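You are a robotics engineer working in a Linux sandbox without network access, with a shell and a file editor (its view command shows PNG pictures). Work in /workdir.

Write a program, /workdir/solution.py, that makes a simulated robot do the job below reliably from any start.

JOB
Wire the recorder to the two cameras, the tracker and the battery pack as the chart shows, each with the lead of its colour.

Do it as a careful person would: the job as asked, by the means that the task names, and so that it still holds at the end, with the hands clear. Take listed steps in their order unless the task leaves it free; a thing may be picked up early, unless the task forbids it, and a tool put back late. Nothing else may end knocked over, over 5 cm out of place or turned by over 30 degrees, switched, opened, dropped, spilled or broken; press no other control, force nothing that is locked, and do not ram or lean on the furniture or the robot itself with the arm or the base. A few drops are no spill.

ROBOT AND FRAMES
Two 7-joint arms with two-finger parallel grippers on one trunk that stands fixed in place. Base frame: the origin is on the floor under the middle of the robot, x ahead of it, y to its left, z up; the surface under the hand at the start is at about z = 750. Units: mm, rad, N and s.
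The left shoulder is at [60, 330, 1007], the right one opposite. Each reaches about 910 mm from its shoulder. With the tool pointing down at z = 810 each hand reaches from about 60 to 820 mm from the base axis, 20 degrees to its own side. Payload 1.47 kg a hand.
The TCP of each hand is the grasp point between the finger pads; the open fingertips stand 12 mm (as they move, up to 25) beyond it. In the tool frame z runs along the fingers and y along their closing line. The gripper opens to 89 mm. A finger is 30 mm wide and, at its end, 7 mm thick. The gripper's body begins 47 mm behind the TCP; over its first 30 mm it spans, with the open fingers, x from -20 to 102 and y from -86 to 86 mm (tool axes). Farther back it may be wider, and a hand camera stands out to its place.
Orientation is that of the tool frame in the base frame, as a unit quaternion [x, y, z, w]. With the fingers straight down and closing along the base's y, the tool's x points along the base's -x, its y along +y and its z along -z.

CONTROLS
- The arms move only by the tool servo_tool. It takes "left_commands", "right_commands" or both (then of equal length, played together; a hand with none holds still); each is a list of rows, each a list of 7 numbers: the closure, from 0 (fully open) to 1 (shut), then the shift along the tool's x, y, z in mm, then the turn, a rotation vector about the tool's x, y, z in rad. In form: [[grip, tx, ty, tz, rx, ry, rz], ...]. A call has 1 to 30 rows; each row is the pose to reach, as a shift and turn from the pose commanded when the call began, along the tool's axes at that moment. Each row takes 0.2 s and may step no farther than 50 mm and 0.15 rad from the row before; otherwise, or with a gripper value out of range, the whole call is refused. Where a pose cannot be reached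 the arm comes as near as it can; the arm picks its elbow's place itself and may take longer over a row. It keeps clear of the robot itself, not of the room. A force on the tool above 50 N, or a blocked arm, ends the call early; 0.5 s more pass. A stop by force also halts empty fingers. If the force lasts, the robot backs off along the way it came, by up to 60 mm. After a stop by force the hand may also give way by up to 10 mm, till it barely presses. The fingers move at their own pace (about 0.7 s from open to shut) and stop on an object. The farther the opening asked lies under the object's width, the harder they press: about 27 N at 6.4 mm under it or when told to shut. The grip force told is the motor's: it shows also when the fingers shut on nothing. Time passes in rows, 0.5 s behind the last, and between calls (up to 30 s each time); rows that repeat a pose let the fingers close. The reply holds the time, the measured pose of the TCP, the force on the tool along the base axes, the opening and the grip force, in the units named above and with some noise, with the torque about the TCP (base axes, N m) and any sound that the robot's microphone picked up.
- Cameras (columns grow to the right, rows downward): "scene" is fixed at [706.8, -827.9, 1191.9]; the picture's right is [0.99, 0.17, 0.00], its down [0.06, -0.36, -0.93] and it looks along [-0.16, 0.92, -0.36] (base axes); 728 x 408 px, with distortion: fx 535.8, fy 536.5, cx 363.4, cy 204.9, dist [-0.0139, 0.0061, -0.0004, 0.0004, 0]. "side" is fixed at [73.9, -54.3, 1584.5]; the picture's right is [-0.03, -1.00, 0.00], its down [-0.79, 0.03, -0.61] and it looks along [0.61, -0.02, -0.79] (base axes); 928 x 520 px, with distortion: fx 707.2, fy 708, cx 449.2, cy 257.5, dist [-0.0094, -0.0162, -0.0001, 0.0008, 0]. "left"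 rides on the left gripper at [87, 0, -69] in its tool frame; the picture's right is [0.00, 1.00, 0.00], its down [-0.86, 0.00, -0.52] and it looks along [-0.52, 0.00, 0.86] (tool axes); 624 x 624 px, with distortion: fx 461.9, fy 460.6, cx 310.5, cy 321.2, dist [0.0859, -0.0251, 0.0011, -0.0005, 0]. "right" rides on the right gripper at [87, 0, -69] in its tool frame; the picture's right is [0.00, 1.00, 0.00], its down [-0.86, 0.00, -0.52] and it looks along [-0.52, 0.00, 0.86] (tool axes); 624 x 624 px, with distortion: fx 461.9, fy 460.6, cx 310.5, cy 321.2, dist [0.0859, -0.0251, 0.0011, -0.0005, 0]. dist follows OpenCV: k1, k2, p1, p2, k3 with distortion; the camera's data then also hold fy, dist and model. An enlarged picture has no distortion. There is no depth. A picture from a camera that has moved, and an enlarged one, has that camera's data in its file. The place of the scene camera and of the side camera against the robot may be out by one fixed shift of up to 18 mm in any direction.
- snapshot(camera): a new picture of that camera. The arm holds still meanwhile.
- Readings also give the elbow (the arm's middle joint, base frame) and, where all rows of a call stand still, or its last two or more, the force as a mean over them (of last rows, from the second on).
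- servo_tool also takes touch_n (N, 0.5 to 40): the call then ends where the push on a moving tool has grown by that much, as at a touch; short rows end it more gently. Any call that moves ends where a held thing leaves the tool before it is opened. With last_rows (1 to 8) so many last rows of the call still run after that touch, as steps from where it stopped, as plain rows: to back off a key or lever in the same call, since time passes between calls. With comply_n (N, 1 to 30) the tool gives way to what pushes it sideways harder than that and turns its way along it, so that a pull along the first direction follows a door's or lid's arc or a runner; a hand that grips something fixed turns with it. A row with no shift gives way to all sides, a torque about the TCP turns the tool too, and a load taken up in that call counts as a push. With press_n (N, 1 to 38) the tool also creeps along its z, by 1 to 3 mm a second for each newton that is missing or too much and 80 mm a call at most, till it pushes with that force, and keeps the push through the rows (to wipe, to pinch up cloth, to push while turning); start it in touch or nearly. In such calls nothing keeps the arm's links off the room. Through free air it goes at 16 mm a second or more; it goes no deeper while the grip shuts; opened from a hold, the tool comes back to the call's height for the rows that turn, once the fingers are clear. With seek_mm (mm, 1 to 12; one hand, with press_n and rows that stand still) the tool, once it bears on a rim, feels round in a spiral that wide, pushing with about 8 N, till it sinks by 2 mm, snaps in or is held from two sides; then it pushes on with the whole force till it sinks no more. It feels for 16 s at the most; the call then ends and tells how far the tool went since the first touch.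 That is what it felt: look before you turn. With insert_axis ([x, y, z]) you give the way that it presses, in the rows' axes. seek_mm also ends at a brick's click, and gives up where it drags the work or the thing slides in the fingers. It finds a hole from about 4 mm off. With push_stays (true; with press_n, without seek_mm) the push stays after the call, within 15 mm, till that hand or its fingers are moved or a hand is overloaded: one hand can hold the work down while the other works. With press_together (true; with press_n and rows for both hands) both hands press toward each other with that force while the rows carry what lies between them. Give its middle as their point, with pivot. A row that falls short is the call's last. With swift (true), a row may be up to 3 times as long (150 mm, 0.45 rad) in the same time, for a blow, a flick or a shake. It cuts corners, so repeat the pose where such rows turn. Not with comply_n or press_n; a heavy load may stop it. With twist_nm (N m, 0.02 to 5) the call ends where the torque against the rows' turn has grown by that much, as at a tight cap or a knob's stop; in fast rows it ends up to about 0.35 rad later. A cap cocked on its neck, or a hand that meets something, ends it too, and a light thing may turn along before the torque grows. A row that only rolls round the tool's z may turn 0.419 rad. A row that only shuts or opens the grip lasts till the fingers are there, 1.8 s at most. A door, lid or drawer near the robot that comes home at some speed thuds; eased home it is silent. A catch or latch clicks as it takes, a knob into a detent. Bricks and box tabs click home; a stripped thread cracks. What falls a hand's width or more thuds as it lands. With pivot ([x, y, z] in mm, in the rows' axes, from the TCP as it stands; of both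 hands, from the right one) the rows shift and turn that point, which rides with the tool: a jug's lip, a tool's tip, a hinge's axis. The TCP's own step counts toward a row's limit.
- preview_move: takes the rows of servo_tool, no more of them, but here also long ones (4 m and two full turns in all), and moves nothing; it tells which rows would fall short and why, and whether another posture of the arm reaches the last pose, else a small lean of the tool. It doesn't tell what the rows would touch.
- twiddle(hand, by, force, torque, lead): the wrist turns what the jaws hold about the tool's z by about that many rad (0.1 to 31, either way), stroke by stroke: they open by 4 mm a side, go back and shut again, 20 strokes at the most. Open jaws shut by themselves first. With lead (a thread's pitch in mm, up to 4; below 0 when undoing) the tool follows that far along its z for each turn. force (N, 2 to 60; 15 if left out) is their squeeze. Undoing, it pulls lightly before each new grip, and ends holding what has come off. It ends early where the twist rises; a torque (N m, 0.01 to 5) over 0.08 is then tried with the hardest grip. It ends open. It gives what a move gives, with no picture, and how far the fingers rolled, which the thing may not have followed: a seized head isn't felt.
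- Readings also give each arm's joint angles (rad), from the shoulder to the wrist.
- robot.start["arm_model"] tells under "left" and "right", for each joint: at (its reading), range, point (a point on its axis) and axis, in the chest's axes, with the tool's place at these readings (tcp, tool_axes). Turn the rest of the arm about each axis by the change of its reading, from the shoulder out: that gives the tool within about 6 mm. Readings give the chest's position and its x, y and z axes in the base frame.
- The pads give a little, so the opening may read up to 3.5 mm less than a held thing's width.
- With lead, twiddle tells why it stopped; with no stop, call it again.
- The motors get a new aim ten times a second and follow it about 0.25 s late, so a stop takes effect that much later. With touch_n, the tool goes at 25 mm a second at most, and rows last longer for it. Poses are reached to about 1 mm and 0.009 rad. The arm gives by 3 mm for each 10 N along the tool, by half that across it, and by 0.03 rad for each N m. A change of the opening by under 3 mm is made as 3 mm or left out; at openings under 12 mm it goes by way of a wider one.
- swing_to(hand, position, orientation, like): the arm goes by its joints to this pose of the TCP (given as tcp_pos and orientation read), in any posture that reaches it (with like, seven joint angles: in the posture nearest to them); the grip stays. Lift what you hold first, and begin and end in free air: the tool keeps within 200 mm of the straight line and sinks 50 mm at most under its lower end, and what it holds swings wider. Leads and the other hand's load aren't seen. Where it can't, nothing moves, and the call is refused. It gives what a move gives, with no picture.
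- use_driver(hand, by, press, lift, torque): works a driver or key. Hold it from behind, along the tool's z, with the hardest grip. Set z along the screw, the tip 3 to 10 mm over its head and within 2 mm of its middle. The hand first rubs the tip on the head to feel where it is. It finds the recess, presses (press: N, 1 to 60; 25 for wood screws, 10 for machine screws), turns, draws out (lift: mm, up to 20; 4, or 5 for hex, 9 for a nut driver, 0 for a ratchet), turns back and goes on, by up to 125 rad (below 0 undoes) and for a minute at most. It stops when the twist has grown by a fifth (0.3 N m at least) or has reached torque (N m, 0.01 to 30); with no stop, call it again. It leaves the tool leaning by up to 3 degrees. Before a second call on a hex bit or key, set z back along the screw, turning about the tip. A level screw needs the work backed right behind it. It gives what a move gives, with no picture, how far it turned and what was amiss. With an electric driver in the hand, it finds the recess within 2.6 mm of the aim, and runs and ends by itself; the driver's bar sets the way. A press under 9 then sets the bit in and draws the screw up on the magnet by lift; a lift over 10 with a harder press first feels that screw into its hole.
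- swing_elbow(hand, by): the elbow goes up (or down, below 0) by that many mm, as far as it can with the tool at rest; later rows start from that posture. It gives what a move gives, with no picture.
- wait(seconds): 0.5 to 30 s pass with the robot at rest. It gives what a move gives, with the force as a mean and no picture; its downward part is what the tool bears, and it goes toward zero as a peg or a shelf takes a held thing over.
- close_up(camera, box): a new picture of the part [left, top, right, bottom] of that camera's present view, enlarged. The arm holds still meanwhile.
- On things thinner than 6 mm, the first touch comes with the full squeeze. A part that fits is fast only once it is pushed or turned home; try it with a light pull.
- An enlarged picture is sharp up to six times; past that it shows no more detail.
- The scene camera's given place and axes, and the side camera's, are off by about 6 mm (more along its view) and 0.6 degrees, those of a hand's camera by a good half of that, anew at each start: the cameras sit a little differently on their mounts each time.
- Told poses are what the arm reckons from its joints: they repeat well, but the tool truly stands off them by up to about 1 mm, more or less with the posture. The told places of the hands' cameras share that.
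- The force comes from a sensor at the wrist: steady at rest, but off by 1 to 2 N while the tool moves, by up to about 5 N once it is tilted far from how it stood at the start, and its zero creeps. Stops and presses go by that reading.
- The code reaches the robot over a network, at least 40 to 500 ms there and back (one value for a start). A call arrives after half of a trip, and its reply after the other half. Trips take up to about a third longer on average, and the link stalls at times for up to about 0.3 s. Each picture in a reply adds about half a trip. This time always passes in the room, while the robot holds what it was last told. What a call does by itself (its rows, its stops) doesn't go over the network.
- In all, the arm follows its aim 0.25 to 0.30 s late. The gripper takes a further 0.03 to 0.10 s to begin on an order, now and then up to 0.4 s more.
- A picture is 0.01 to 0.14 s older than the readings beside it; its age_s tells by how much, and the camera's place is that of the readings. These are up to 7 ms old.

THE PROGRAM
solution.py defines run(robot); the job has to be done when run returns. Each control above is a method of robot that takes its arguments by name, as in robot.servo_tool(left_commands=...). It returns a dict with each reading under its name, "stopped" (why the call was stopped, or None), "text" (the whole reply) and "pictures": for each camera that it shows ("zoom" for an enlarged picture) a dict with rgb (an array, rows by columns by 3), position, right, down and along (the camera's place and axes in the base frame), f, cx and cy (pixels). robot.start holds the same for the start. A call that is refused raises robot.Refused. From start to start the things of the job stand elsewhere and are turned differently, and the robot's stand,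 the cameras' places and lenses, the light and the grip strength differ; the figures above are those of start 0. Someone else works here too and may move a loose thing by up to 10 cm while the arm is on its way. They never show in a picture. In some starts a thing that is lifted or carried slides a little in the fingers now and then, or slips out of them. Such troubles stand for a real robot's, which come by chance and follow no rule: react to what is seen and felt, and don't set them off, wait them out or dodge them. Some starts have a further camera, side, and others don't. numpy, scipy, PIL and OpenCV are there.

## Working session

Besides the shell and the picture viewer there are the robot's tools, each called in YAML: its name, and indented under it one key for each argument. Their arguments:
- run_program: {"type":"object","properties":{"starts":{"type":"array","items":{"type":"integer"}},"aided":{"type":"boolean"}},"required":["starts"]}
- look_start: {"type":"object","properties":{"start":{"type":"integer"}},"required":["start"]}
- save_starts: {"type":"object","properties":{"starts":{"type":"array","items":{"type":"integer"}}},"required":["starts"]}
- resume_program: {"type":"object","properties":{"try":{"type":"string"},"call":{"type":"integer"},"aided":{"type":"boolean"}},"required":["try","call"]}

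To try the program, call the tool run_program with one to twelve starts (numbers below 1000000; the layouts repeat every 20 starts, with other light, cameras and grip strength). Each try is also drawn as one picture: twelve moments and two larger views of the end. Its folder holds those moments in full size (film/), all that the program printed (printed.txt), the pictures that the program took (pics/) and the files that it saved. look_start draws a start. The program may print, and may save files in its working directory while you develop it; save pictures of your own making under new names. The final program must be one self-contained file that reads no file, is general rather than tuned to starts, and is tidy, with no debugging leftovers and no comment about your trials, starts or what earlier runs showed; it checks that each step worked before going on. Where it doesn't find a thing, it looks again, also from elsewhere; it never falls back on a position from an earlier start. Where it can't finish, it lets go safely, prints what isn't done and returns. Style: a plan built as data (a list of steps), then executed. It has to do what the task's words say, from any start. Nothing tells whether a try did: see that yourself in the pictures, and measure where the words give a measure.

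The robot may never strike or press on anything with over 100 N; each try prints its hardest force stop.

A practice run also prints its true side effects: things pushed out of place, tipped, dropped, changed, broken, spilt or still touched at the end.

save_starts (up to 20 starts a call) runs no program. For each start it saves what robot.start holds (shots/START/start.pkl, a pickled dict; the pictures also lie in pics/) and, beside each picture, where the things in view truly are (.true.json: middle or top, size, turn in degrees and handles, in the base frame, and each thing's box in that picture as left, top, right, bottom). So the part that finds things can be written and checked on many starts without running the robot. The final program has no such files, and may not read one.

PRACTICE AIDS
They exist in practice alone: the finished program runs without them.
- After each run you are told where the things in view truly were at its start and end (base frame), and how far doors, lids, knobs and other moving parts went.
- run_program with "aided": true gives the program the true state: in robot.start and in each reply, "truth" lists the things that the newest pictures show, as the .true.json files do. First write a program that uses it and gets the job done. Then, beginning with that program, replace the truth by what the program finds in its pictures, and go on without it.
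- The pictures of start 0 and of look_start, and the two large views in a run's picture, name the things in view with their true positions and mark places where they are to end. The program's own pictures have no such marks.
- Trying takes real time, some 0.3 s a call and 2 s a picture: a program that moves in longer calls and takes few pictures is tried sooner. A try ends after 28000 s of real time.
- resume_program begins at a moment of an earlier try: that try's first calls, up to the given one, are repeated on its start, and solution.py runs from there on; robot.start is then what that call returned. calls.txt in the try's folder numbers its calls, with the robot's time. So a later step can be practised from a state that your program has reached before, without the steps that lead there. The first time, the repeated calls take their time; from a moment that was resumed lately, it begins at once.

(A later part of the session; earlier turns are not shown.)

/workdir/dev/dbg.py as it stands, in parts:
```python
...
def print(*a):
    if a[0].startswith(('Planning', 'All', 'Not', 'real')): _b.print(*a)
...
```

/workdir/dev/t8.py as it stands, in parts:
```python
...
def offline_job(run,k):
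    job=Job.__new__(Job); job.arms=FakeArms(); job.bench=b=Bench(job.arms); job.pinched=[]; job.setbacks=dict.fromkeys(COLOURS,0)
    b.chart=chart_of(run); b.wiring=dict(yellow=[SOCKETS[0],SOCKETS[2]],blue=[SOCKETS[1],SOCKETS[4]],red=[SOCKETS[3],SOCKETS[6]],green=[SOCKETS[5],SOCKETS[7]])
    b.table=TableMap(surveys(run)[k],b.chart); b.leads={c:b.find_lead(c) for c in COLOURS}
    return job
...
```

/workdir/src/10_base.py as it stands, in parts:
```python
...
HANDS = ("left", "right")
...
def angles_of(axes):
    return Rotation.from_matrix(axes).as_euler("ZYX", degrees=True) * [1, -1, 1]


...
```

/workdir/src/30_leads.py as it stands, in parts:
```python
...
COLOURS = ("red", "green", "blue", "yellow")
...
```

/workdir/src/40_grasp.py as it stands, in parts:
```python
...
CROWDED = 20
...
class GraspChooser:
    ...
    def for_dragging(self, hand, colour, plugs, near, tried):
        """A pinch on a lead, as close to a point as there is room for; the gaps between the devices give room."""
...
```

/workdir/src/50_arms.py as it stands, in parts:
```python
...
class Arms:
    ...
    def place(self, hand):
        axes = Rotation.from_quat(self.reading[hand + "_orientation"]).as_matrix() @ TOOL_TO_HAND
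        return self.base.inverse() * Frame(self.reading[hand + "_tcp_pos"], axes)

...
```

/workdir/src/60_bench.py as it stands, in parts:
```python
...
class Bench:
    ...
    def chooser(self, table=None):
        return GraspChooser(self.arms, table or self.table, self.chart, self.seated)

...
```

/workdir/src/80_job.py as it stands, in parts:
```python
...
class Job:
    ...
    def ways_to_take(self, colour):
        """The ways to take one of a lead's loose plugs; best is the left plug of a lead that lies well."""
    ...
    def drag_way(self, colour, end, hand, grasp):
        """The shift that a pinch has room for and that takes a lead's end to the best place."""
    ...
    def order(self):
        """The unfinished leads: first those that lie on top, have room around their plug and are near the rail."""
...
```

```bash
cd /workdir && cat src/50_arms.py src/60_bench.py
```

```text
# ---------------------------------------------------------------- moving the arms

TOOL_TO_HAND = np.diag([-1.0, 1.0, -1.0])
CAMERA_AT, CAMERA_TILT = np.array([-87.0, 0, 69]), 31
FULL_OPENING = 89
WRIST_UP, REACH = 247, 705
PARKED = {"left": pose((-140, 40, 260), 175), "right": pose((470, -50, 240), 190)}
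POSTURES = {"left": [-1.43, 0.87, 2.33, 2.37, -0.59, 1.48, 0.3], "right": [0.13, 0.63, -0.2, 1.13, 0.12, 1.42, 0.5]}


def aimed(target, heading, tilt, distance):
    """The hand's place that has its camera look at the target, tilted so far from straight down."""
    pitch = tilt - CAMERA_TILT
    camera = np.array(target, float) + distance * axes_of((heading, tilt, 0))[:, 2]
    return pose(camera - axes_of((heading, pitch, 0)) @ CAMERA_AT, heading, pitch)


class Arms:
    """Both arms, driven in a working frame. A hand's frame has its fingers down and its camera behind."""

    def __init__(self, robot):
        self.robot, self.reading = robot, robot.start
        self.base = pose((0, 0, 0))
        self.mounts = {hand: np.zeros(6) for hand in HANDS}
        self.closure = {hand: max(0.0, 1 - self.width(hand) / FULL_OPENING) for hand in HANDS}
        self.cameras = {hand: self.place(hand).inverse() * View(robot.start["pictures"][hand], hand).told
                        for hand in HANDS}
        chest = np.array(robot.start["chest position"])
        self.shoulders = {hand: chest + robot.start["arm_model"][hand]["point"][0] for hand in HANDS}
        self.held = {}

    def place(self, hand):
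        axes = Rotation.from_quat(self.reading[hand + "_orientation"]).as_matrix() @ TOOL_TO_HAND
        return self.base.inverse() * Frame(self.reading[hand + "_tcp_pos"], axes)

    def width(self, hand):
        return self.reading[hand + "_gripper_width"]

    def force(self, hand):
        return np.array(self.reading[hand + "_contact_force"]) @ self.base.axes

    def holds(self, hand):
        """Whether the plug that a hand took is still between its fingers."""
        if hand in self.held and self.width(hand) < self.held[hand].across - 2.5:
            del self.held[hand]
        return hand in self.held

    def inward(self, hand, position):
        """The heading from a position to the hand's shoulder."""
        return heading_of(self.base.into(self.shoulders[hand]) - position)

    def easy_heading(self, hand, position):
        """The heading that leaves the last wrist joint in the middle of its range."""
        return self.inward(hand, position) - 28 * (hand == "left")

    def spare_reach(self, hand, place):
        return REACH - np.linalg.norm(place.out(WRIST_UP * UP) - self.base.into(self.shoulders[hand]))

    def drawn_in(self, hand, place, suits=lambda place: True):
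        """The place, shifted towards the shoulder until it is within reach and suits."""
        for _ in range(30):
            if self.spare_reach(hand, place) >= 0 and suits(place):
                break
            place = pose(10 * toward(self.inward(hand, place.origin))) * place
        return place

    def leaning(self, hand, position):
        """The hand at a position, square to the rail, and leaning to its shoulder as far as its reach needs."""
        axis = toward(self.inward(hand, np.array(position)) + 90)
        for lean in range(0, 55, 5):
            place = Frame(position, Rotation.from_rotvec(lean * axis, degrees=True).as_matrix() @ axes_of((180, 0, 0)))
            if self.spare_reach(hand, place) > 10:
                break
        return place

    def way(self, hand, goal):
        """Position and angles of a hand now and at its goal, with headings that don't wind up the wrist."""
        wound = np.degrees(self.reading[hand + "_joint angles"][-1]) * (1 if hand == "left" else -1)
        ends = np.array([np.r_[place.origin, angles_of(place.axes)] for place in (self.place(hand), goal)])
        middle = self.easy_heading(hand, ends[0, :3])
        ends[0, 3] = nearest_turn(ends[0, 3], middle + wound)
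        ends[1, 3] = nearest_turn(ends[1, 3], nearest_turn(self.easy_heading(hand, ends[1, :3]), middle))
        return ends

    def row(self, hand, place):
        step = self.place(hand).inverse() * place
        turn = Rotation.from_matrix(step.axes).as_rotvec()
        return [self.closure[hand], *map(float, TOOL_TO_HAND @ step.origin), *map(float, TOOL_TO_HAND @ turn)]

    def play(self, rows, **options):
        loads = {hand: self.held[hand] for hand in rows if hand in self.held}
        self.reading = self.robot.servo_tool(**{hand + "_commands": r for hand, r in rows.items()}, **options)
        for hand, plug in loads.items():
            if not self.holds(hand):
                raise Trouble(f"the {plug.colour} plug slipped out of the {hand} hand")
        return not self.reading["stopped"]

    def try_move(self, goals, step=45, turn=8, **options):
        """Take hands straight to their goals, and tell whether they got there."""
        for _ in range(8):
            ways = {hand: self.way(hand, goal) for hand, goal in goals.items()}
            count = max(1 + int(max(np.linalg.norm((b - a)[:3]) / step, abs(b - a)[3:].sum() / turn))
                        for a, b in ways.values())
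            parts = np.arange(1, min(count, 20) + 1)[:, None] / count
            rows = {hand: [self.row(hand, pose(point[:3], *point[3:])) for point in a + parts * (b - a)]
                    for hand, (a, b) in ways.items()}
            if not self.play(rows, **options):
                return False
            if count <= 20:
                break
        return all(np.linalg.norm(self.place(hand).origin - goal.origin) < 8 for hand, goal in goals.items())

    def move(self, goals, **options):
        if not self.try_move(goals, **options):
            raise Trouble("a hand did not get where it was sent")

    def shift(self, hand, by, step=20):
        """Shift a hand from where it was last told to be."""
        count = 1 + int(np.linalg.norm(by) / step)
        along = TOOL_TO_HAND @ (np.array(by, float) @ self.place(hand).axes)
        self.play({hand: [[self.closure[hand], *map(float, along * k / count), 0, 0, 0] for k in range(1, count + 1)]})

    def rise(self, hand, z):
        lacking = z - self.place(hand).origin[2]
        if lacking > 10:
            self.try_move({hand: self.drawn_in(hand, pose(lacking * UP) * self.place(hand))}, step=25)

    def settle(self, hand):
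        """Swing a hand to its parking place, in a posture that keeps the shoulder clear of its stops."""
        if abs(np.subtract(self.reading[hand + "_joint angles"], POSTURES[hand])).max() > 0.3:
            goal = self.base * PARKED[hand]
            with contextlib.suppress(self.robot.Refused):
                self.reading = self.robot.swing_to(
                    hand=hand, position=goal.origin.tolist(), like=POSTURES[hand],
                    orientation=Rotation.from_matrix(goal.axes @ TOOL_TO_HAND).as_quat().tolist())

    def park(self, hand):
        """Take an empty hand up and out of the way."""
        if np.linalg.norm(self.place(hand).origin - PARKED[hand].origin) > 8:
            self.rise(hand, 130)
            self.try_move({hand: PARKED[hand]})
        self.settle(hand)

    def jaws(self, hand, opening):
        if opening:
            self.held.pop(hand, None)
        if not opening or abs(opening - self.width(hand)) > 0.8:
            self.closure[hand] = float(np.clip(1 - opening / FULL_OPENING, 0, 1))
            self.play({hand: [[self.closure[hand], 0, 0, 0, 0, 0, 0]]})

    def rest(self):
        self.reading = self.robot.wait(seconds=0.5)

    def look_from(self, hand, place):
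        """A picture taken with the hand at a place, or as near to it as it gets."""
        self.try_move({hand: place})
        self.rest()
        view = View(self.robot.snapshot(camera=hand)["pictures"][hand], hand, self.width(hand) > 85)
        view.frame = self.base.inverse() * view.told.nudged(self.mounts[hand])
        return view

    def look_in_hand(self, hand, point, radius=34):
        """An enlarged picture of what the fingers hold; the point and the view are in the hand's frame."""
        lens = View(self.robot.start["pictures"][hand], hand)
        lens.frame = self.cameras[hand].nudged(self.mounts[hand])
        half = radius * lens.scale_at(point)
        middle = np.clip(lens.project(point), half, np.array(lens.rgb.shape[1::-1]) - half)
        reply = self.robot.close_up(camera=hand, box=[int(x) for x in np.r_[middle - half, middle + half]])
        view = View(reply["pictures"]["zoom"], hand, darkest=12)
        view.frame = lens.frame
        return view

# ---------------------------------------------------------------- what is known of the bench

Lead = namedtuple("Lead", "plugs covers")
LOOKOUTS = [(500, 200, 480), (620, 220, 440), (420, 280, 500)]
SOCKET_VIEWS = {
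    "right": [(370, 25, 45, 260), (420, 140, 42, 220), (380, 100, 58, 210), (300, 115, 38, 200)],
    "left": [(100, 90, 45, 240), (60, 55, 40, 200), (120, 90, 62, 210), (60, 135, 45, 200)],
}
CHART_VIEWS = [((220, 370, 150), 75, 65, 480), ((200, 370, 150), 90, 55, 430), ((220, 350, 130), 60, 60, 520)]

SURVEY_VIEWS = {"left": [(90, -25, 90), (90, 130, 270)], "right": [(350, -50, 180), (390, 130, 270)]}


class Bench:
    def __init__(self, arms):
        self.arms = arms
        self.overviews, self.lookouts, self.rail_found = [], itertools.cycle(LOOKOUTS), False
        self.chart, self.wiring = None, {}
        self.table, self.leads, self.seated = None, {}, set()

    def kinds(self, colour):
        return [socket.kind for socket in self.wiring[colour]]

    def empty_sockets(self, colour):
        return [socket for socket in self.wiring[colour] if socket not in self.seated]

    def chooser(self, table=None):
        return GraspChooser(self.arms, table or self.table, self.chart, self.seated)

    def room_for(self, place, opening):
        return room_at(place.out(hand_shape(opening)), self.chart, self.seated)

    def look_over(self, x, y, height):
        """Pictures that look down on the table from both sides."""
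        arms = self.arms
        arms.base, arms.mounts = pose((0, 0, 0)), {hand: np.zeros(6) for hand in HANDS}
        for hand in HANDS:
            arms.rise(hand, TABLE_Z + 280)
        return [arms.look_from(hand, aimed((x, side * y, TABLE_Z), 180, 0, height))
                for hand, side in zip(HANDS, (1, -1))]

    def find_rail(self):
        """Find the rail roughly, then fix it and both hand cameras by looking into its sockets."""
        arms, views = self.arms, []
        if self.overviews:
            self.overviews += self.look_over(*next(self.lookouts))
        else:
            self.overviews = [View(arms.robot.start["pictures"][hand], hand) for hand in HANDS]
        arms.base = guess_rail(self.overviews)
        for hand in SOCKET_VIEWS:
            arms.settle(hand)
        for hand, aims in SOCKET_VIEWS.items():
            views += [arms.look_from(hand, aimed((u, 0, SOCKET_Z), *aim)) for u, *aim in aims]
            arms.base, arms.mounts = calibrate(arms.base, views)
            if hand == "right":
                arms.park(hand)
        self.rail_found = True
        _pk.dump(dict(base=(arms.base.origin, arms.base.axes), mounts=arms.mounts), open('cal.pkl', 'wb'))  #dev

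    def read_chart(self):
        for aim in CHART_VIEWS:
            view = self.arms.look_from("left", aimed(*aim))
            self.chart = find_chart(view)
            colours = self.chart and read_chart(view, self.chart)
            LOG('CHART', self.chart and self.chart.origin, self.chart and angles_of(self.chart.axes), colours)  #dev
            if colours:
                self.wiring = {colour: [s for s, c in zip(SOCKETS, colours) if c == colour] for colour in COLOURS}
                return
        raise Trouble("the chart could not be read")

    def survey(self):
        """Look down in front of the rail and behind it; note the loose leads and any socket that has emptied."""
        arms = self.arms
        views = []
        arms.park("right")
        for hand, aims in SURVEY_VIEWS.items():
            arms.jaws(hand, FULL_OPENING)
            arms.rise(hand, 130)
            views += [arms.look_from(hand, aimed((u, v, 0), heading, 0, 340)) for u, v, heading in aims]
            arms.park(hand)
        self.table = TableMap(views, self.chart)
        emptied = {socket for colour, sockets in self.wiring.items() for socket in sockets if socket in self.seated
                   and not seen_in_socket(self.table.view_of((socket.u, -BODY)), socket, colour)}
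        self.seated -= emptied
        self.leads = {colour: self.find_lead(colour) for colour in COLOURS if self.empty_sockets(colour)}
        if emptied:
            raise Trouble("a plug is no longer in its socket")

    def find_lead(self, colour):
        """A lead's loose plugs from left to right, one of each kind that it needs, and what lies on it."""
        kinds = [socket.kind for socket in self.empty_sockets(colour)]
        found = self.table.plugs(colour, kinds, self.seated)
        count = min(len(found), len(kinds))
        choices = [[fits[kind] for fits, kind in zip(some, order)]
                   for some in itertools.combinations(found, count) for order in itertools.permutations(kinds)]
        plugs = sorted(min(choices, key=lambda plugs: sum(map(doubt, plugs))), key=lambda plug: plug.middle[0])
        covers = self.table.covers(colour, plugs[0].tail, plugs[1].tail) if len(plugs) == 2 else {}
        LOG('LEAD', colour, [(p.kind.name, p.middle.round(), round(p.heading), p.on_side, round(p.misfit, 2)) for p in plugs], {c: int(n) for c, n in covers.items() if n})  #dev
        return Lead(plugs, covers)

    def look_at_plug(self, hand, expected, backwards):
        """Hover over the place of a plug and find it anew; gives the plug and the best grasp on it, if any."""
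        arms = self.arms
        arms.jaws(hand, 35)
        for _ in range(3):
            near = expected.middle
            heading = expected.heading + 180 * backwards
            easy = arms.easy_heading(hand, near)
            hover = pose((near[0], near[1], 135), np.clip(nearest_turn(heading, easy), easy - 120, easy + 120))
            if near[1] < 0:
                hover.origin[1] -= max(0.0, hover.out(CAMERA_AT)[1])
            view = arms.look_from(hand, arms.drawn_in(hand, hover, lambda place: self.room_for(place, 35) > 13))
            table = TableMap([view], self.chart, [(c - 160, c + 160) for c in near[:2]])
            self.table.add(view, slack=100)
            plugs = [fits[expected.kind] for fits in table.plugs(expected.colour, [expected.kind], self.seated)]
            plug = min(plugs, key=lambda plug: np.linalg.norm(plug.middle - near), default=None)
            if plug is None:
                break
            LOG('SEEN', plug.colour, plug.kind.name, plug.on_side, plug.frame.out([(plug.kind.nose - 38) / 2, 0, 0]), plug.heading, plug.misfit)  #dev
            if np.linalg.norm((plug.middle - near)[:2]) < 35 and turn_between(plug.heading, expected.heading) < 30:
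                return plug, self.chooser(table).for_plug(hand, plug, backwards)
            expected = plug
        raise Trouble(f"the {expected.colour} plug is not where it was")
```

```bash
cd /workdir && cat src/70_plugs.py
```

```text
# ---------------------------------------------------------------- handling single plugs

SEARCH = [(0, 0), (0, -1.5), (0, 1.5), (1.5, 0), (-1.5, 0), (0, -3), (0, 3),
          (1.5, -1.5), (-1.5, -1.5), (1.5, 1.5), (-1.5, 1.5)]
FEED, GIVE, SAG = 2.5, 0.2, 0.8
FACE_PUSH, HARDEST_PUSH = 12, 21


class Fingers:
    """Takes plugs up, puts them down and pushes them home. Held plugs are kept in the hand's frame."""

    def __init__(self, arms, bench):
        self.arms, self.bench = arms, bench
        self.offsets = {hand: [SAG * UP] for hand in HANDS}

    def close_on(self, hand, grasp):
        """Lower the fingers along their own line into a grasp and shut them, unless something is in the way."""
        arms = self.arms
        LOG('GRASP', grasp.place.origin, angles_of(grasp.place.axes), grasp.opening, grasp.cost)  #dev
        arms.jaws(hand, grasp.opening)
        arms.move({hand: grasp.place * pose(75 * UP)})
        for height, step in ((5, 5), (5, 3), (0, 2)):
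            goal = grasp.place * pose(height * UP)
            if np.linalg.norm(arms.place(hand).origin - goal.origin) > 2:
                arms.try_move({hand: goal}, step=step, touch_n=5)
        if np.linalg.norm(arms.place(hand).origin - grasp.place.origin) > 4.5:
            return False
        arms.jaws(hand, 0)
        return True

    def let_go(self, hand, margin=9):
        arms = self.arms
        arms.jaws(hand, arms.width(hand) + margin)
        arms.shift(hand, 75 * arms.place(hand).axes[:, 2])

    def pick(self, hand, plug, grasp, backwards):
        """Grip a plug and lift it, if the fingers close to its width."""
        arms = self.arms
        if not self.close_on(hand, grasp):
            self.let_go(hand, 0)
            return False
        kind, width = plug.kind, arms.width(hand)
        lying = arms.place(hand).inverse() * plug.frame
        frame = pose(lying.origin * [1, 0, 1], 180 * backwards, *angles_of(lying.axes)[1:])
        plug = Plug(plug.colour, kind, frame, abs(width - kind.height) < abs(width - kind.width))
        if abs(width - plug.across) > 1.4:
            self.let_go(hand)
            return False
        arms.held[hand] = plug
        arms.move({hand: arms.place(hand) * pose(75 * UP)}, step=20)
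        return True

    def sits_well(self, hand):
        """Whether a picture shows the lifted plug where it should be."""
        plug = self.arms.held[hand]
        seen = fit_outline(self.arms.look_in_hand(hand, plug.middle), plug, [6, 1, 0, 0, 0, 1], held=True)
        along = plug.frame.into(seen.frame.origin)[0]
        LOG('GRIP', hand, plug.kind.name, self.arms.width(hand), plug.frame.origin, round(along, 1), round(seen.misfit, 2), angles_of(plug.frame.axes))  #dev
        return abs(along) < 4 and seen.misfit < 0.38

    def take(self, hand, plug, backwards):
        """Find a plug from close by and lift it; one that is on its side or sits badly is set down and taken anew."""
        for attempt in range(5):
            plug, grasp = self.bench.look_at_plug(hand, plug, backwards)
            if grasp is None:
                raise Trouble(f"there is no room to grip the {plug.colour} plug")
            if self.pick(hand, plug, grasp, backwards):
                if not self.arms.held[hand].on_side and (self.sits_well(hand) or attempt > 1):
                    return
                plug = self.put_down(hand, plug.frame.origin, plug.heading)
            elif attempt and grasp.cost >= CROWDED:
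                break
        raise Trouble(f"the {plug.colour} plug could not be gripped")

    def put_down(self, hand, spot, heading):
        """Set the held plug on the table near a spot, and give it as it should then lie."""
        arms, plug = self.arms, self.arms.held[hand]
        level = pose(plug.frame.origin, plug.heading)
        away = np.array([0, 1.0 if spot[1] > 0 else -1.0, 0])
        for distance, roll in itertools.product((0, 25, 50, 75), (50, -50) if plug.on_side else (0,)):
            lying = pose(spot + distance * away, heading)
            place = lying * pose((0, 0, 0), 0, 0, roll) * level.inverse()
            place.origin[2] += HOVER - place.out(hand_shape(plug.across + 9))[:, 2].min()
            if min(arms.spare_reach(hand, place), self.bench.room_for(place, plug.across + 9) - LEAST_ROOM) > 0:
                break
        else:
            raise Trouble(f"there is no room to put the {plug.colour} plug down")
        arms.move({hand: pose(70 * UP) * place}, step=25)
        arms.move({hand: pose(20 * UP) * place}, step=15)
        arms.try_move({hand: place}, step=4, touch_n=4)
        self.let_go(hand)
        return Plug(plug.colour, plug.kind, lying)

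    def follow_slide(self, hand):
        """Where a picture shows that the held plug has slid or tilted, note it; tell whether the picture is plain."""
        plug = self.arms.held[hand]
        seen = fit_outline(self.arms.look_in_hand(hand, plug.middle), plug, [3, 1, 1, 8, 8, 1], held=True)
        lean = angles_of(seen.frame.axes)[1:]
        change = np.r_[seen.tip - plug.tip, lean - angles_of(plug.frame.axes)[1:]]
        LOG('SLIDE', hand, change, round(seen.misfit, 2), 'taken' * bool((abs(change) > [3, 9, 1.5, 3.5, 3]).any()))  #dev
        if (abs(change) > [3, 9, 1.5, 3.5, 3]).any():
            self.arms.held[hand] = plug.at(pose(seen.frame.origin * [1, 0, 1], plug.heading, *lean))
        return seen.misfit < 0.4

    def place_at(self, hand, socket, gap):
        """The hand's place that has the held plug's nose so far before the socket; a round one may roll."""
        plug = self.arms.held[hand]
        for roll in (0, -6, -12, -18, -24) if socket.kind is BARREL else (0,):
            turned = pose((socket.u, 0, SOCKET_Z), 90, 0, roll) * plug.frame.inverse()
            if self.arms.spare_reach(hand, turned) > 5:
                break
        return pose((0, -plug.kind.nose - gap, 0)) * turned

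    def push_in(self, hand, aim):
        """Feed the held plug along the line of the aim, giving way to the side, and tell whether it is fast."""
        arms, tip = self.arms, self.arms.held[hand].tip
        zero, at = arms.force(hand), arms.place(hand).out(tip)
        force, met = np.zeros(3), None
        for _ in range(30):
            if met is None:
                last_free, sent = at, np.zeros(3)
            by = (0.6 * (aim - at) if met is None else GIVE * force) * [1, 0, 1] + [0, FEED, 0]
            arms.shift(hand, by)
            sent, at, force = sent + by, arms.place(hand).out(tip), arms.force(hand) - zero
            LOG('PUSH', at, force)  #dev
            snapped = "snap" in arms.reading["text"]
            if met is None and -force[1] > 2.5:
                met = at[1]
            if snapped or met is not None and -force[1] > (FACE_PUSH if at[1] < met + 1 else HARDEST_PUSH):
                break
        arms.shift(hand, at - last_free - sent - [0, 4, 0])
        fast = snapped and at[1] - arms.place(hand).out(tip)[1] < 1.8
        LOG('END', snapped, fast, arms.place(hand).out(tip), arms.force(hand) - zero)  #dev
        if not fast:
            arms.shift(hand, (0, last_free[1] - at[1] - 8, 0), step=6)
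        for _ in range(5 * fast):
            force = arms.force(hand) - zero
            if np.linalg.norm(force) < 2:
                break
            arms.shift(hand, force * [GIVE, 3 * GIVE, GIVE])
        return fast

    def find_socket(self, hand, socket, fussy):
        """Bring the held plug before its socket; try it at the offset that others went in at, and round about."""
        arms = self.arms
        arms.move({hand: pose((0, 0, 35)) * self.place_at(hand, socket, 24)}, step=25)
        if not self.follow_slide(hand) and fussy:
            return False
        plug = arms.held[hand]
        home = self.place_at(hand, socket, -plug.kind.nose)
        if abs(angles_of(home.axes)[1]) > 22 or self.bench.room_for(home, plug.across) < 0.5:
            return False
        arms.move({hand: self.place_at(hand, socket, 14)}, step=12)
        middle = np.array([socket.u, 0, SOCKET_Z])
        aim = middle + np.mean(self.offsets[hand], axis=0)
        if not any(self.push_in(hand, aim + [du, 0, dz]) for du, dz in SEARCH):
            return False
        self.offsets[hand].append(arms.place(hand).out(plug.tip) - middle)
        return True

    def put_before(self, hand, socket):
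        return self.put_down(hand, np.array([socket.u, -socket.kind.nose - 25, 0]), 90)

    def plug_in(self, hand, socket):
        """Push the held plug home; if it has shifted too much for that, set it down and grip it anew."""
        for attempt in range(3):
            if attempt:
                backwards = abs(self.arms.held[hand].heading) > 90
                self.take(hand, self.put_before(hand, socket), backwards)
            if self.find_socket(hand, socket, fussy=not attempt):
                self.bench.seated.add(socket)
                self.let_go(hand)
                self.arms.park(hand)
                return
        raise Trouble(f"the plug did not go into the {socket.name} socket")
```

```bash
cd /workdir && cat src/80_job.py; cat dev/build.sh dev/t8.py dev/off.py dev/lg.sh dev/dbg.py
```

```text
# ---------------------------------------------------------------- whole leads, and the plan

Step = namedtuple("Step", "text action args", defaults=[()])
Way = namedtuple("Way", "awkward cost hand plug")
TOW_HEIGHT, TOW_SPAN = 210, 310
HANGING_HEIGHT, LANDING_HEIGHT = 440, 350
DRAG_LIFT = 15
MOST_PLANS = 25
MOST_PLANS = 8  #dev


class Job:
    def __init__(self, robot):
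        self.arms = Arms(robot)
        self.bench = Bench(self.arms)
        self.fingers = Fingers(self.arms, self.bench)
        self.setbacks = dict.fromkeys(COLOURS, 0)
        self.colour, self.far_plug, self.pinched = None, None, []

    # ---- making a lead ready

    def lies_well(self, colour):
        """Whether a lead lies stretched out behind the rail, each plug at the end that its socket is at."""
        plugs = self.bench.leads[colour].plugs
        return [plug.kind for plug in plugs] == self.bench.kinds(colour) \
            and plugs[1].middle[0] - plugs[0].middle[0] > 200 and plugs[0].middle[0] < 200 \
            and all(plug.middle[1] > DEVICE_DEPTH and turn_between(plug.heading, heading) < 75
                    for plug, heading in zip(plugs, (180, 0)))

    def ways_to_take(self, colour):
        """The ways to take one of a lead's loose plugs; best is the left plug of a lead that lies well."""
        bench, chooser = self.bench, self.bench.chooser()
        empty, plugs, ways = bench.empty_sockets(colour), bench.leads[colour].plugs, []
        for plug, socket, hand in itertools.product(plugs, empty, HANDS):
            own_end = socket is bench.wiring[colour][HANDS.index(hand)]
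            if plug.kind is socket.kind and (own_end or hand == "right" and len(empty) == 1):
                grasp = chooser.for_plug(hand, plug, hand == "right")
                awkward = not (hand == "left" and plug is plugs[0] and self.lies_well(colour))
                ways += [Way(awkward, grasp.cost, hand, plug)] if grasp else []
        return sorted(ways, key=lambda way: way[:2])

    def clutter(self, colour):
        return cv2.GaussianBlur(self.bench.table.besides(colour), (0, 0), 14)

    def drag_way(self, colour, end, hand, grasp):
        """The shift that a pinch has room for and that takes a lead's end to the best place."""
        bench, clutter = self.bench, self.clutter(colour)
        low, high = ((20, 125), (330, 170)) if end[1] > 0 else ((40, -100), (400, -75))

        def cost(way):
            places = [pose(part * way + DRAG_LIFT * UP) * grasp.place for part in (0.1, 0.25, 0.5, 1)]
            room = min(bench.room_for(place, grasp.opening) for place in places)
            goal = (end + way)[:2]
            return 600 * clutter[bench.table.cell(goal)] + np.linalg.norm(np.clip(goal, low, high) - goal) \
                + 0.05 * np.linalg.norm(way) + 1000 * (room < 1 or self.arms.spare_reach(hand, places[-1]) < 0) \
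                + 1000 * (bench.room_for(pose(way) * grasp.place, grasp.opening) < 1)

        return min((length * toward(heading) for heading in range(0, 360, 30) for length in (40, 55, 70, 90)), key=cost)

    def drag_clear(self, colour):
        """Pinch a lead near a plug that can't be gripped, or near an end that can't be seen, and draw it clear."""
        arms, bench = self.arms, self.bench
        lead, plugs = bench.table.lead(colour), bench.leads[colour].plugs
        if not len(lead):
            return False
        home = [(s.u, 0, 0) for s in bench.wiring[colour] if s in bench.seated] + [(225, 0, 0)]
        end = plugs[0].middle if plugs else lead[np.linalg.norm(lead - home[0], axis=1).argmax()]
        grasps = {hand: bench.chooser().for_dragging(hand, colour, plugs, end, self.pinched) for hand in HANDS}
        hand = min(HANDS, key=lambda hand: grasps[hand].cost + 5 * (hand == "right") if grasps[hand] else np.inf)
        if grasps[hand] is None:
            return False
        place, way = grasps[hand].place, self.drag_way(colour, end, hand, grasps[hand])
        LOG('DRAG', hand, end, way)  #dev
        self.pinched.append(place.origin)
        arms.move({hand: arms.drawn_in(hand, place * pose(110 * UP))})
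        if self.fingers.close_on(hand, grasps[hand]) and arms.width(hand) > 0.3:
            for by in (DRAG_LIFT * UP, way + DRAG_LIFT * UP, way + 2 * UP):
                arms.try_move({hand: pose(by) * place}, step=10, touch_n=8)
        self.fingers.let_go(hand, 10)
        arms.park(hand)
        return True

    def make_ready(self, colour):
        """See to it that there is room to take a loose plug of a lead, if possible in the best way."""
        self.colour = colour
        for attempt in range(5):
            ways = self.ways_to_take(colour)
            if ways and (attempt > 2 or ways[0].cost < CROWDED and not (ways[0].awkward and self.lies_well(colour))):
                return
            if not self.drag_clear(colour):
                break
            self.bench.survey()
        if not self.ways_to_take(colour):
            raise Trouble(f"the {colour} lead could not be laid clear")

    # ---- taking a lead to its sockets

    def take_first(self, colour):
        way = self.ways_to_take(colour)[0]
        self.fingers.take(way.hand, way.plug, way.hand == "right")
        self.far_plug = None if way.awkward else self.bench.leads[colour].plugs[1]

    def clear_lane(self, colour):
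        """How far behind the rail's front the other leads are least in the way."""
        clutter = self.clutter(colour)
        return min(range(115, 175, 5), key=lambda v: 0.0003 * v + sum(
            clutter[self.bench.table.cell(np.array([u, v]))] for u in (-10, 20, 50, 270, 300, 330)))

    def let_hang(self, hand, colour):
        """Lift a lead till it hangs free, and lower its other plug behind the rail; gives that plug."""
        arms, lane = self.arms, self.clear_lane(colour)
        u, outward, kind = (250, 0, 1) if hand == "left" else (90, 180, 0)
        arms.rise(hand, 130)
        arms.move({hand: arms.leaning(hand, (*arms.place(hand).origin[:2], HANGING_HEIGHT))}, step=20)
        for z in (HANGING_HEIGHT, LANDING_HEIGHT):
            arms.move({hand: arms.leaning(hand, (u, lane, z))}, step=15)
        return Plug(colour, self.bench.kinds(colour)[kind], pose((u, lane, 0), outward) * pose((70, 0, 0)))

    def tow_goal(self, colour, far, holder, taker):
        """A clear spot in the free hand's reach that the far plug can be drawn to, and the way there."""
        arms, clutter = self.arms, self.clutter(colour)
        options = []
        for veer, length in itertools.product(range(-20, 35, 5), range(20, 320, 10)):
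            heading = 180 + veer if holder == "left" else -veer
            spot = far * [1, 1, 0] + length * toward(heading)
            hand = spot + TOW_SPAN * toward(heading) + TOW_HEIGHT * UP
            short = max(0, 10 - arms.spare_reach(taker, pose(spot + 30 * UP))) \
                + max(0, -arms.spare_reach(holder, pose(hand)))
            options.append((600 * clutter[self.bench.table.cell(spot)] + short + 2 * max(0, 112 - spot[1])
                            + 0.5 * max(0, -50 - hand[0]) + 0.3 * max(0, 40 - hand[1]) + 0.02 * length
                            + 0.1 * abs(veer), heading, length))
        _, heading, length = min(options)
        return far + length * toward(heading), heading

    def take_second(self, colour):
        """With the hand that holds the lead, draw its far plug to a clear spot; there the other hand takes it."""
        arms, self.colour = self.arms, colour
        holder, taker = HANDS if "left" in arms.held else HANDS[::-1]
        plug = self.far_plug
        for attempt in range(5):
            if plug is None or attempt == 3:
                plug = self.let_hang(holder, colour)
            spot, heading = self.tow_goal(colour, plug.middle, holder, taker)
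            LOG('TOW', plug.middle, spot, heading)  #dev
            for point in (plug.middle, spot):
                position = (point + TOW_SPAN * toward(heading)) * [1, 1, 0] + TOW_HEIGHT * UP
                place = pose(position, heading + 180 * (holder == "right"))
                arms.move({holder: arms.drawn_in(holder, place)}, step=20)
            drawn = plug.at(pose(spot, heading + 180) * pose((BODY / 2, 0, 0)))
            plug, grasp = self.bench.look_at_plug(taker, drawn, taker == "right")
            if grasp and grasp.cost < CROWDED:
                break
            arms.park(taker)
        self.fingers.take(taker, plug, taker == "right")

    def carry(self, colour):
        """Lift the lead over the rail and bend it so that both noses point at the sockets."""
        arms, socket = self.arms, self.bench.wiring[colour][0]
        left, right = (arms.place(hand).origin for hand in HANDS)
        heading = heading_of(left - right)
        high = (right + 30 * toward(arms.inward("right", right))) * [1, 1, 0] + 220 * UP
        u = min(socket.u, 100)
        for goals in [(pose(high + 310 * toward(heading), heading), pose(high, heading)),
                      (pose((u - 35, -70, 220), 180), pose((u + 275, -70, 220), 180)),
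                      (pose((u, -70, 160), 90), pose((u + 240, -70, 160), 270)),
                      (pose((0, 0, 55)) * self.fingers.place_at("left", socket, 28),
                       pose((socket.u + 240, -60, 120), 270))]:
            arms.move(dict(zip(HANDS, goals)), step=25, turn=6)

    def plug_in_last(self, colour):
        """Plug in the held end of a lead whose other end is home."""
        arms = self.arms
        (hand,), (socket,) = arms.held, self.bench.empty_sockets(colour)
        arms.rise(hand, 130)
        arms.move({hand: pose((0, 0, 75)) * self.fingers.place_at(hand, socket, 28)}, step=25)
        self.fingers.plug_in(hand, socket)

    # ---- after trouble

    def lay_down(self, colour):
        """Lay what the hands hold where it can be taken again: before its socket, or stretched behind the rail."""
        arms, empty = self.arms, self.bench.empty_sockets(colour)
        hands = list(arms.held)
        for hand in hands:
            arms.rise(hand, 110 if len(empty) == 1 else 200)
        if len(empty) == 1:
            self.fingers.put_before(hands[0], empty[0])
        else:
            lane = self.clear_lane(colour)
            ends = {"left": (np.array([-20, lane, 0]), 180), "right": (np.array([335, lane, 0]), 0)}
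            arms.move({hand: arms.leaning(hand, ends[hand][0] + 200 * UP) for hand in hands}, step=25)
            for hand in hands:
                self.fingers.put_down(hand, *ends[hand])
        for hand in hands:
            arms.park(hand)

    def clear_hands(self, going_on):
        """Park the empty hands. One end of a loose lead may stay in hand to go on from; the rest is laid down."""
        arms, colour = self.arms, self.colour
        arms.rest()
        for hand in HANDS:
            if not arms.holds(hand):
                if arms.closure[hand] == 1:
                    self.fingers.let_go(hand)
                arms.park(hand)
        if arms.held:
            other_end_loose = len(arms.held) < len(self.bench.empty_sockets(colour))
            if not (going_on and other_end_loose and self.setbacks[colour] % 3):
                self.lay_down(colour)

    def let_go_gently(self):
        """As a last resort: lower what is held until something is touched, open the hands and lift them."""
        arms = self.arms
        for hand in list(arms.held):
            with contextlib.suppress(Trouble, arms.robot.Refused):
                place = arms.place(hand)
                arms.try_move({hand: pose((FINGER_END + 3 - place.origin[2]) * UP) * place}, step=10, touch_n=4)
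        for hand in HANDS:
            with contextlib.suppress(Trouble, arms.robot.Refused):
                self.fingers.let_go(hand, 10)
                arms.park(hand)

    def recover(self, going_on):
        self.far_plug = None
        if self.colour:
            self.setbacks[self.colour] += 1
        if self.bench.rail_found:
            try:
                self.clear_hands(going_on)
            except (Trouble, self.arms.robot.Refused):
                LOG('RECOVERY FAILED', _sys.exc_info()[1])  #dev
                self.let_go_gently()

    # ---- the plans

    def order(self):
        """The unfinished leads: first those that lie on top, have room around their plug and are near the rail."""
        bench, efforts, order = self.bench, {}, []
        for colour, lead in bench.leads.items():
            easy = [way for way in self.ways_to_take(colour) if not way.awkward]
            efforts[colour] = 25 * self.setbacks[colour] - 30 * (len(bench.empty_sockets(colour)) == 1) \
                + (easy[0].cost + 0.15 * lead.plugs[1].middle[1] if easy else 55)
        LOG('EFFORT', efforts)  #dev

        def burden(colour):
            covered = sum(mm for other, mm in bench.leads[colour].covers.items() if other not in order)
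            return efforts[colour] + 60 * (covered > 3) + 2 * covered

        for _ in efforts:
            order.append(min((colour for colour in efforts if colour not in order), key=burden))
        return order

    def looking_plan(self):
        bench = self.bench
        return [Step("find the rail", bench.find_rail)] * (not bench.rail_found) \
            + [Step("read the chart", bench.read_chart)] * (not bench.wiring) \
            + [Step("look over the table", bench.survey)] * (not self.arms.held)

    def lead_plan(self, colour, in_hand):
        steps = [] if in_hand else [Step(f"lay the {colour} lead ready", self.make_ready, [colour]),
                                    Step("take one of its plugs", self.take_first, [colour])]
        if len(self.bench.empty_sockets(colour)) == 1:
            steps.append(Step("plug it into its socket", self.plug_in_last, [colour]))
        else:
            steps += [Step("take its other plug", self.take_second, [colour]),
                      Step("carry it over the rail", self.carry, [colour])]
            steps += [Step(f"plug it into the {socket.name} socket", self.fingers.plug_in, [hand, socket])
                      for hand, socket in zip(HANDS, self.bench.wiring[colour])]
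        return steps + [Step("check the sockets and look over the table", self.bench.survey)]

    def wiring_plan(self):
        in_hand = [plug.colour for plug in self.arms.held.values()]
        colours = in_hand + [colour for colour in self.order() if colour not in in_hand]
        return [step for colour in colours for step in self.lead_plan(colour, colour in in_hand)]


def execute(plan):
    for step in plan:
        print(step.text)
        LOG('STEP', step.text)  #dev
        step.action(*step.args)


def run(robot):
    job = Job(robot)
    for plans_left in reversed(range(MOST_PLANS)):
        try:
            execute(job.looking_plan())
            execute(job.wiring_plan())
            print("All four leads are plugged in.")
            return
        except (Trouble, robot.Refused) as trouble:
            print(f"Planning anew: {trouble}.")
            LOG('TROUBLE', trouble)  #dev
            job.recover(going_on=plans_left > 0)
    print("Not done. Still empty:", ", ".join(socket.name for socket in SOCKETS if socket not in job.bench.seated))
#!/bin/bash
cd /workdir
if [ "$1" = final ]; then cat src/[0-8]*.py | grep -v '#dev$' > solution.py
else cat src/[0-8]*.py $@ dev/dbg.py > solution.py; fi
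python3 -m py_compile solution.py
exec(open('/workdir/dev/off.py').read())
def offline_job(run,k):
    job=Job.__new__(Job); job.arms=FakeArms(); job.bench=b=Bench(job.arms); job.pinched=[]; job.setbacks=dict.fromkeys(COLOURS,0)
    b.chart=chart_of(run); b.wiring=dict(yellow=[SOCKETS[0],SOCKETS[2]],blue=[SOCKETS[1],SOCKETS[4]],red=[SOCKETS[3],SOCKETS[6]],green=[SOCKETS[5],SOCKETS[7]])
    b.table=TableMap(surveys(run)[k],b.chart); b.leads={c:b.find_lead(c) for c in COLOURS}
    return job
if __name__=='__main__':
  for run,k in (('runs/017_start9',0),('runs/017_start12',0),('runs/017_start12',-1)):
    job=offline_job(run,k); b=job.bench
    for c in COLOURS if k==0 else ['green']:
        pl=b.leads[c].plugs; t=time.time()
        print(c,[(p.kind.name,p.on_side) for p in pl],[(w.awkward,round(w.cost),w.hand) for w in job.ways_to_take(c)],end=' ')
        for h in HANDS:
            g=b.chooser().for_dragging(h,c,pl,pl[0].middle,[])
            if g: print(h,g.place.origin.round(1),angles_of(g.place.axes).round(),g.opening,round(g.cost),job.drag_way(c,pl[0].middle,h,g).round(),end=' ')
        print(round(time.time()-t,1))
  v=surveys(run)[-1][1]; vs=np.arange(35,62,1.); print(np.c_[vs,v.sample(np.stack([42.5+0*vs,vs,0*vs+3],-1)[None])[0][0]].astype(int).tolist())
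import sys,time,glob,json,pickle,os; sys.path.insert(0,'/workdir/dev')
from PIL import Image
exec(''.join(open(f).read() for f in sorted(glob.glob('/workdir/src/[0-8]*.py'))))
from mont import mont
np.set_printoptions(precision=2, suppress=True, linewidth=200)
TRUE=pose((399.3,24.2,750),-45)
def loadview(f,hand=None,cal=None):
    p=json.load(open(f[:-4]+'.json')); p['rgb']=np.array(Image.open(f).convert('RGB'))
    v=View(p,hand or f.split('_')[-1][:-4]); v.file=f
    if cal is None and os.path.exists(os.path.dirname(f)+'/../cal.pkl'): cal=pickle.load(open(os.path.dirname(f)+'/../cal.pkl','rb'))
    if cal: v.frame=Frame(*cal['base']).inverse()*v.told.nudged(cal['mounts'][v.hand])
    return v
def handpics(run): return [f for f in sorted(glob.glob(run+'/pics/*.png')) if f.endswith(('left.png','right.png')) and not os.path.basename(f).startswith('000')]
KINDS=dict(red=[USB_A,USB_C],blue=[USB_A,USB_C],green=[BARREL],yellow=[NET])
def overlay(v,frame,size,S=4,half=None):
    pts=[v.project(frame.out(p)) for p in plug_parts(*size)]; c=np.concatenate(pts[:2]); m=(c.min(0)+c.max(0))/2
    half=half or int((c.max(0)-c.min(0)).max()*.75); o=(m-half).round(); S=400/(2*half)
    M=np.array([[S,0,-S*o[0]],[0,S,-S*o[1]]]); im=cv2.warpAffine(v.rgb,M,(400,400),flags=cv2.INTER_CUBIC)
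    for p in pts: cv2.polylines(im,[(cv2.convexHull(((p-o)*S).astype(np.float32))*16).astype(np.int32)],True,(255,0,255),1,cv2.LINE_AA,4)
    return im
def LOG(*a): pass
class FakeArms(Arms):
    def __init__(s):
        st=pickle.load(open('/workdir/shots/0/start.pkl','rb')); s.base=TRUE
        s.shoulders={h:np.array(st['chest position'])+st['arm_model'][h]['point'][0] for h in HANDS}; s.held={}
def surveys(run):
    """groups of four survey pictures, found by camera place"""
    want=[aimed((u,v,0),hd,0,340).out(CAMERA_AT) for h in HANDS for u,v,hd in SURVEY_VIEWS[h]]; out=[]; cur=[]
    for f in handpics(run):
        v=loadview(f)
        if np.linalg.norm(v.frame.origin-want[len(cur)])<40: cur.append(v)
        else: cur=[v]*bool(np.linalg.norm(v.frame.origin-want[0])<40)
        if len(cur)==4: out.append(cur); cur=[]
    return out
def chart_of(run):
    for f in handpics(run)[7:11]:
        c=find_chart(loadview(f))
        if c and read_chart(loadview(f),c): return c
#!/bin/bash
grep -E "^(${2:-TROUBLE|GRIP|SLIDE|END|TOW|GRASP|RECOV|EFFORT})" /workdir/runs/$1/log.txt | sed -E 's/np.float64//g; s/([0-9]\.[0-9]{2})[0-9]+/\1/g; s/  */ /g' | cut -c1-${3:-150}


# ======== development wrapper (not part of the final program)
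import pickle as _pk, time as _time, sys as _sys
np.set_printoptions(precision=2, suppress=True, linewidth=200)
_TRUE = pose((399.3, 24.2, 750), -45)
_log = open('log.txt', 'w', buffering=1)
def LOG(*a): _b.print(*a, file=_log)
def _f(a, n=1): return '[' + ' '.join(f'{x:.{n}f}' for x in np.ravel(a)) + ']'
class Spy:
    def __init__(s, robot): s.r = robot; s.start = robot.start; s.Refused = robot.Refused; s.n = 0; s.truth = None; s.last = robot.start
    seen = set()
    def changed(s, t):
        k = (t['name'], *np.round(t['centre']), round(t['yaw']), round(t['tilt'])); new = k not in s.seen; s.seen.add(k); return new
    def __getattr__(s, name):
        def call(**kw):
            r = getattr(s.r, name)(**kw); s.n += 1
            f = _sys._getframe(1); who = []
            while f and f.f_code.co_name not in ('run', '_run', '<module>'):
                if f.f_code.co_name not in ('play', '<lambda>', '<listcomp>'): who.append(f.f_code.co_name)
                f = f.f_back
            opts = {k: v for k, v in kw.items() if not k.endswith('_commands')}
            hands = [h for h in HANDS if h + '_commands' in kw]
            line = f"{s.n} {'<'.join(who[:3])} {opts or ''}"
            if 'left_tcp_pos' in r:
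                s.last = r
                line = f"{r['time_s']:.0f}s " + line
                for h in hands or HANDS:
                    p = _TRUE.inverse() * Frame(r[h + '_tcp_pos'], Rotation.from_quat(r[h + '_orientation']).as_matrix() @ TOOL_TO_HAND)
                    line += f" | {h[0].upper()} {_f(p.origin)} {_f(angles_of(p.axes))} F{_f(np.array(r[h + '_contact_force']) @ _TRUE.axes)} w{r[h + '_gripper_width']}/{r[h + '_finger_force']:.0f} q{_f(r[h + '_joint angles'][5:])} e{_f(_TRUE.into(r[h + '_elbow']), 0)}"
                extra = [l for l in r['text'].split('\n') if not l.startswith(('time_s', 'left_', 'right_', 'chest', 'left joints', 'right joints', 'truth'))]
                if extra: line += ' || ' + ' / '.join(extra)
            LOG(line)
            if r.get('truth') and r.get('pictures'):
                s.truth = r['truth']['things'] if isinstance(r['truth'], dict) else r['truth']
                LOG('     T', '; '.join(f"{t['name'][0]} {_f(_TRUE.into(t['centre']))} {(t['yaw'] + 135) % 360:.0f} t{t['tilt']:.0f}" for t in s.truth if t['name'].endswith('plug') and s.changed(t)))
            return r
        return call
import builtins as _b
def print(*a):
    if a[0].startswith(('Planning', 'All', 'Not', 'real')): _b.print(*a)
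_run = run
def run(robot):
    t0 = _time.time(); spy = Spy(robot)
    _run(spy)
    print('real', round(_time.time() - t0), 'calls', spy.n)
```

```bash
cd /workdir && ls runs | tail -30; cat > dev/t18.py <<'EOF'
__name__='x'
exec(open('/workdir/dev/t8.py').read())
for run in sys.argv[1:]:
  run,*ks=run.split(':')
  for k in map(int,ks or [0]):
    job=offline_job('runs/'+run,k); b=job.bench
    print(run,k,job.order())
    for c in COLOURS:
        pl=b.leads[c].plugs; t=time.time()
        ways=job.ways_to_take(c)
        print('  ',c,[(p.kind.name,p.middle[:2].round(),p.on_side) for p in pl],[(w.awkward,round(w.cost),w.hand) for w in ways],end=' ')
        if not ways or ways[0].cost>=CROWDED or ways[0].awkward:
          lead=b.table.lead(c)
          end=pl[0].middle if pl else lead[np.linalg.norm(lead - (225,0,0), axis=1).argmax()]
          for h in HANDS:
            g=b.chooser().for_dragging(h,c,pl,end,[])
            if g: print(h,g.place.origin.round(1),angles_of(g.place.axes).round(),g.opening,round(g.cost),job.drag_way(c,end,h,g).round(),end=' ')
        print(round(time.time()-t,1))
EOF
timeout 550 python3 dev/t18.py 019_start12 019_start14 019_start17 020_start22:0:1:2
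```

```text
009_start8
010_start3
010_start8
011_start3
011_start8
012_start0
012_start12
013_start0
013_start12
014_start8
015_start8
016_start8
017_start12
017_start9
018_start12
018_start14
018_start17
018_start5
019_start12
019_start14
019_start17
019_start5
020_start20
020_start21
020_start22
020_start23
020_start24
020_start26
020_start27
020_start29
019_start12 0 ['yellow', 'blue', 'red', 'green']
   red [('USB-A', array([100.,  68.]), False), ('USB-C', array([481., 113.]), False)] [] right [325.2  85.5  25.9] [180.  -0.   0.] 20 40 [-35.  61.   0.] 1.3
   green [('barrel', array([ 6., 57.]), False), ('barrel', array([390.,  59.]), False)] [] right [407.5  58.5  29.7] [180.  -0.   0.] 28 83 [ -0. -40.   0.] 1.4
   blue [('USB-C', array([  4., 241.]), False), ('USB-A', array([388., 235.]), False)] [(False, -4, 'left')] 0.2
   yellow [('network', array([-28., 165.]), False), ('network', array([355., 183.]), False)] [(False, -8, 'left'), (True, -8, 'right'), (True, 5, 'right')] 0.4
019_start14 0 ['yellow', 'green', 'blue', 'red']
   red [('USB-C', array([350.,  61.]), False)] [] left [42.5 66.  25.9] [180.  -0.   0.] 21 59 [ 0. 40.  0.] right [42.5 66.  25.9] [180.  -0.   0.] 21 59 [ 0. 40.  0.] 1.0
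   green [('barrel', array([ -2., 110.]), False), ('barrel', array([380., 144.]), False)] [(False, -1, 'left'), (True, -1, 'right'), (True, 1, 'right')] 0.3
   blue [('USB-C', array([-13., 230.]), False), ('USB-A', array([368., 256.]), False)] [(False, -8, 'left')] 0.2
   yellow [('network', array([-28., 168.]), False), ('network', array([353., 187.]), False)] [(False, -8, 'left'), (True, -8, 'right'), (True, 5, 'right')] 0.3
019_start17 0 ['green', 'yellow', 'blue', 'red']
   red [('USB-A', array([64., 64.]), False), ('USB-C', array([448.,  64.]), False)] [] left [42.5 64.  29.7] [180.  -0.   0.] 31 6 [ 0. 70.  0.] right [42.5 64.  29.7] [180.  -0.   0.] 31 6 [ 0. 70.  0.] 1.5
   green [('barrel', array([100., 163.]), False), ('barrel', array([482., 118.]), False)] [(False, -7, 'left'), (True, -7, 'right'), (True, 19, 'right')] 0.4
   blue [('USB-C', array([ 93., 234.]), False), ('USB-A', array([478., 230.]), False)] [(False, -8, 'left')] 0.1
   yellow [('network', array([-30., 185.]), False), ('network', array([356., 192.]), False)] [(False, -8, 'left'), (True, -8, 'right'), (True, 9, 'right')] 0.4
020_start22 0 ['red', 'green', 'blue', 'yellow']
   red [('USB-A', array([108., 117.]), False), ('USB-C', array([484.,  89.]), False)] [(False, -7, 'left')] 0.2
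   green [('barrel', array([ 39., 143.]), False), ('barrel', array([410., 107.]), False)] [(False, -7, 'left'), (True, -7, 'right'), (True, 52, 'right')] 0.5
   blue [('USB-C', array([123., 248.]), False), ('USB-A', array([494., 198.]), False)] [(False, 23, 'left')] left [124.8 248.5  29.7] [180.  -0.   0.] 32 -4 [-45. -78.   0.] 1.0
   yellow [('network', array([ 53., 237.]), False), ('network', array([423., 262.]), False)] [(False, -8, 'left'), (True, 0, 'right')] 0.3
020_start22 1 ['green', 'blue', 'yellow', 'red']
   red [('USB-A', array([216., -10.]), False), ('USB-C', array([368.,  -8.]), False)] [(True, 9, 'left')] left [210.7 -23.   25.9] [92. -0.  0.] 25 -4 [ -0. -70.   0.] right [210.7 -23.   25.9] [-88.  -0.   0.] 25 -4 [ -0. -70.   0.] 1.5
   green [('barrel', array([ 38., 143.]), False), ('barrel', array([410., 107.]), False)] [(False, -7, 'left'), (True, -7, 'right'), (True, 7, 'right')] 0.4
   blue [('USB-C', array([122., 248.]), False), ('USB-A', array([494., 198.]), False)] [(False, 23, 'left')] left [124.8 248.5  29.7] [180.  -0.   0.] 32 -4 [-45. -78.   0.] 1.0
   yellow [('network', array([ 53., 237.]), False), ('network', array([423., 262.]), False)] [(False, -8, 'left'), (True, 0, 'right')] 0.3
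020_start22 2 ['blue', 'yellow', 'green', 'red']
   red [('USB-A', array([216., -11.]), False), ('USB-C', array([368.,  -8.]), False)] [(True, 9, 'left')] left [208.7 -23.   25.9] [88. -0.  0.] 21 -2 [ -0. -70.   0.] right [208.7 -23.   25.9] [-92.  -0.   0.] 21 -2 [ -0. -70.   0.] 1.7
   green [('barrel', array([280.,  -8.]), False), ('barrel', array([461.,  -8.]), False)] [] right [279.5 -22.   25.9] [-90.  -0.   0.] 30 -5 [ 45. -78.   0.] 1.5
   blue [('USB-C', array([123., 248.]), False), ('USB-A', array([494., 198.]), False)] [(False, 23, 'left')] left [124.8 248.5  29.7] [180.  -0.   0.] 32 -4 [ -0. -90.   0.] 1.2
   yellow [('network', array([ 53., 237.]), False), ('network', array([423., 263.]), False)] [(False, -8, 'left'), (True, 0, 'right')] 0.4
```

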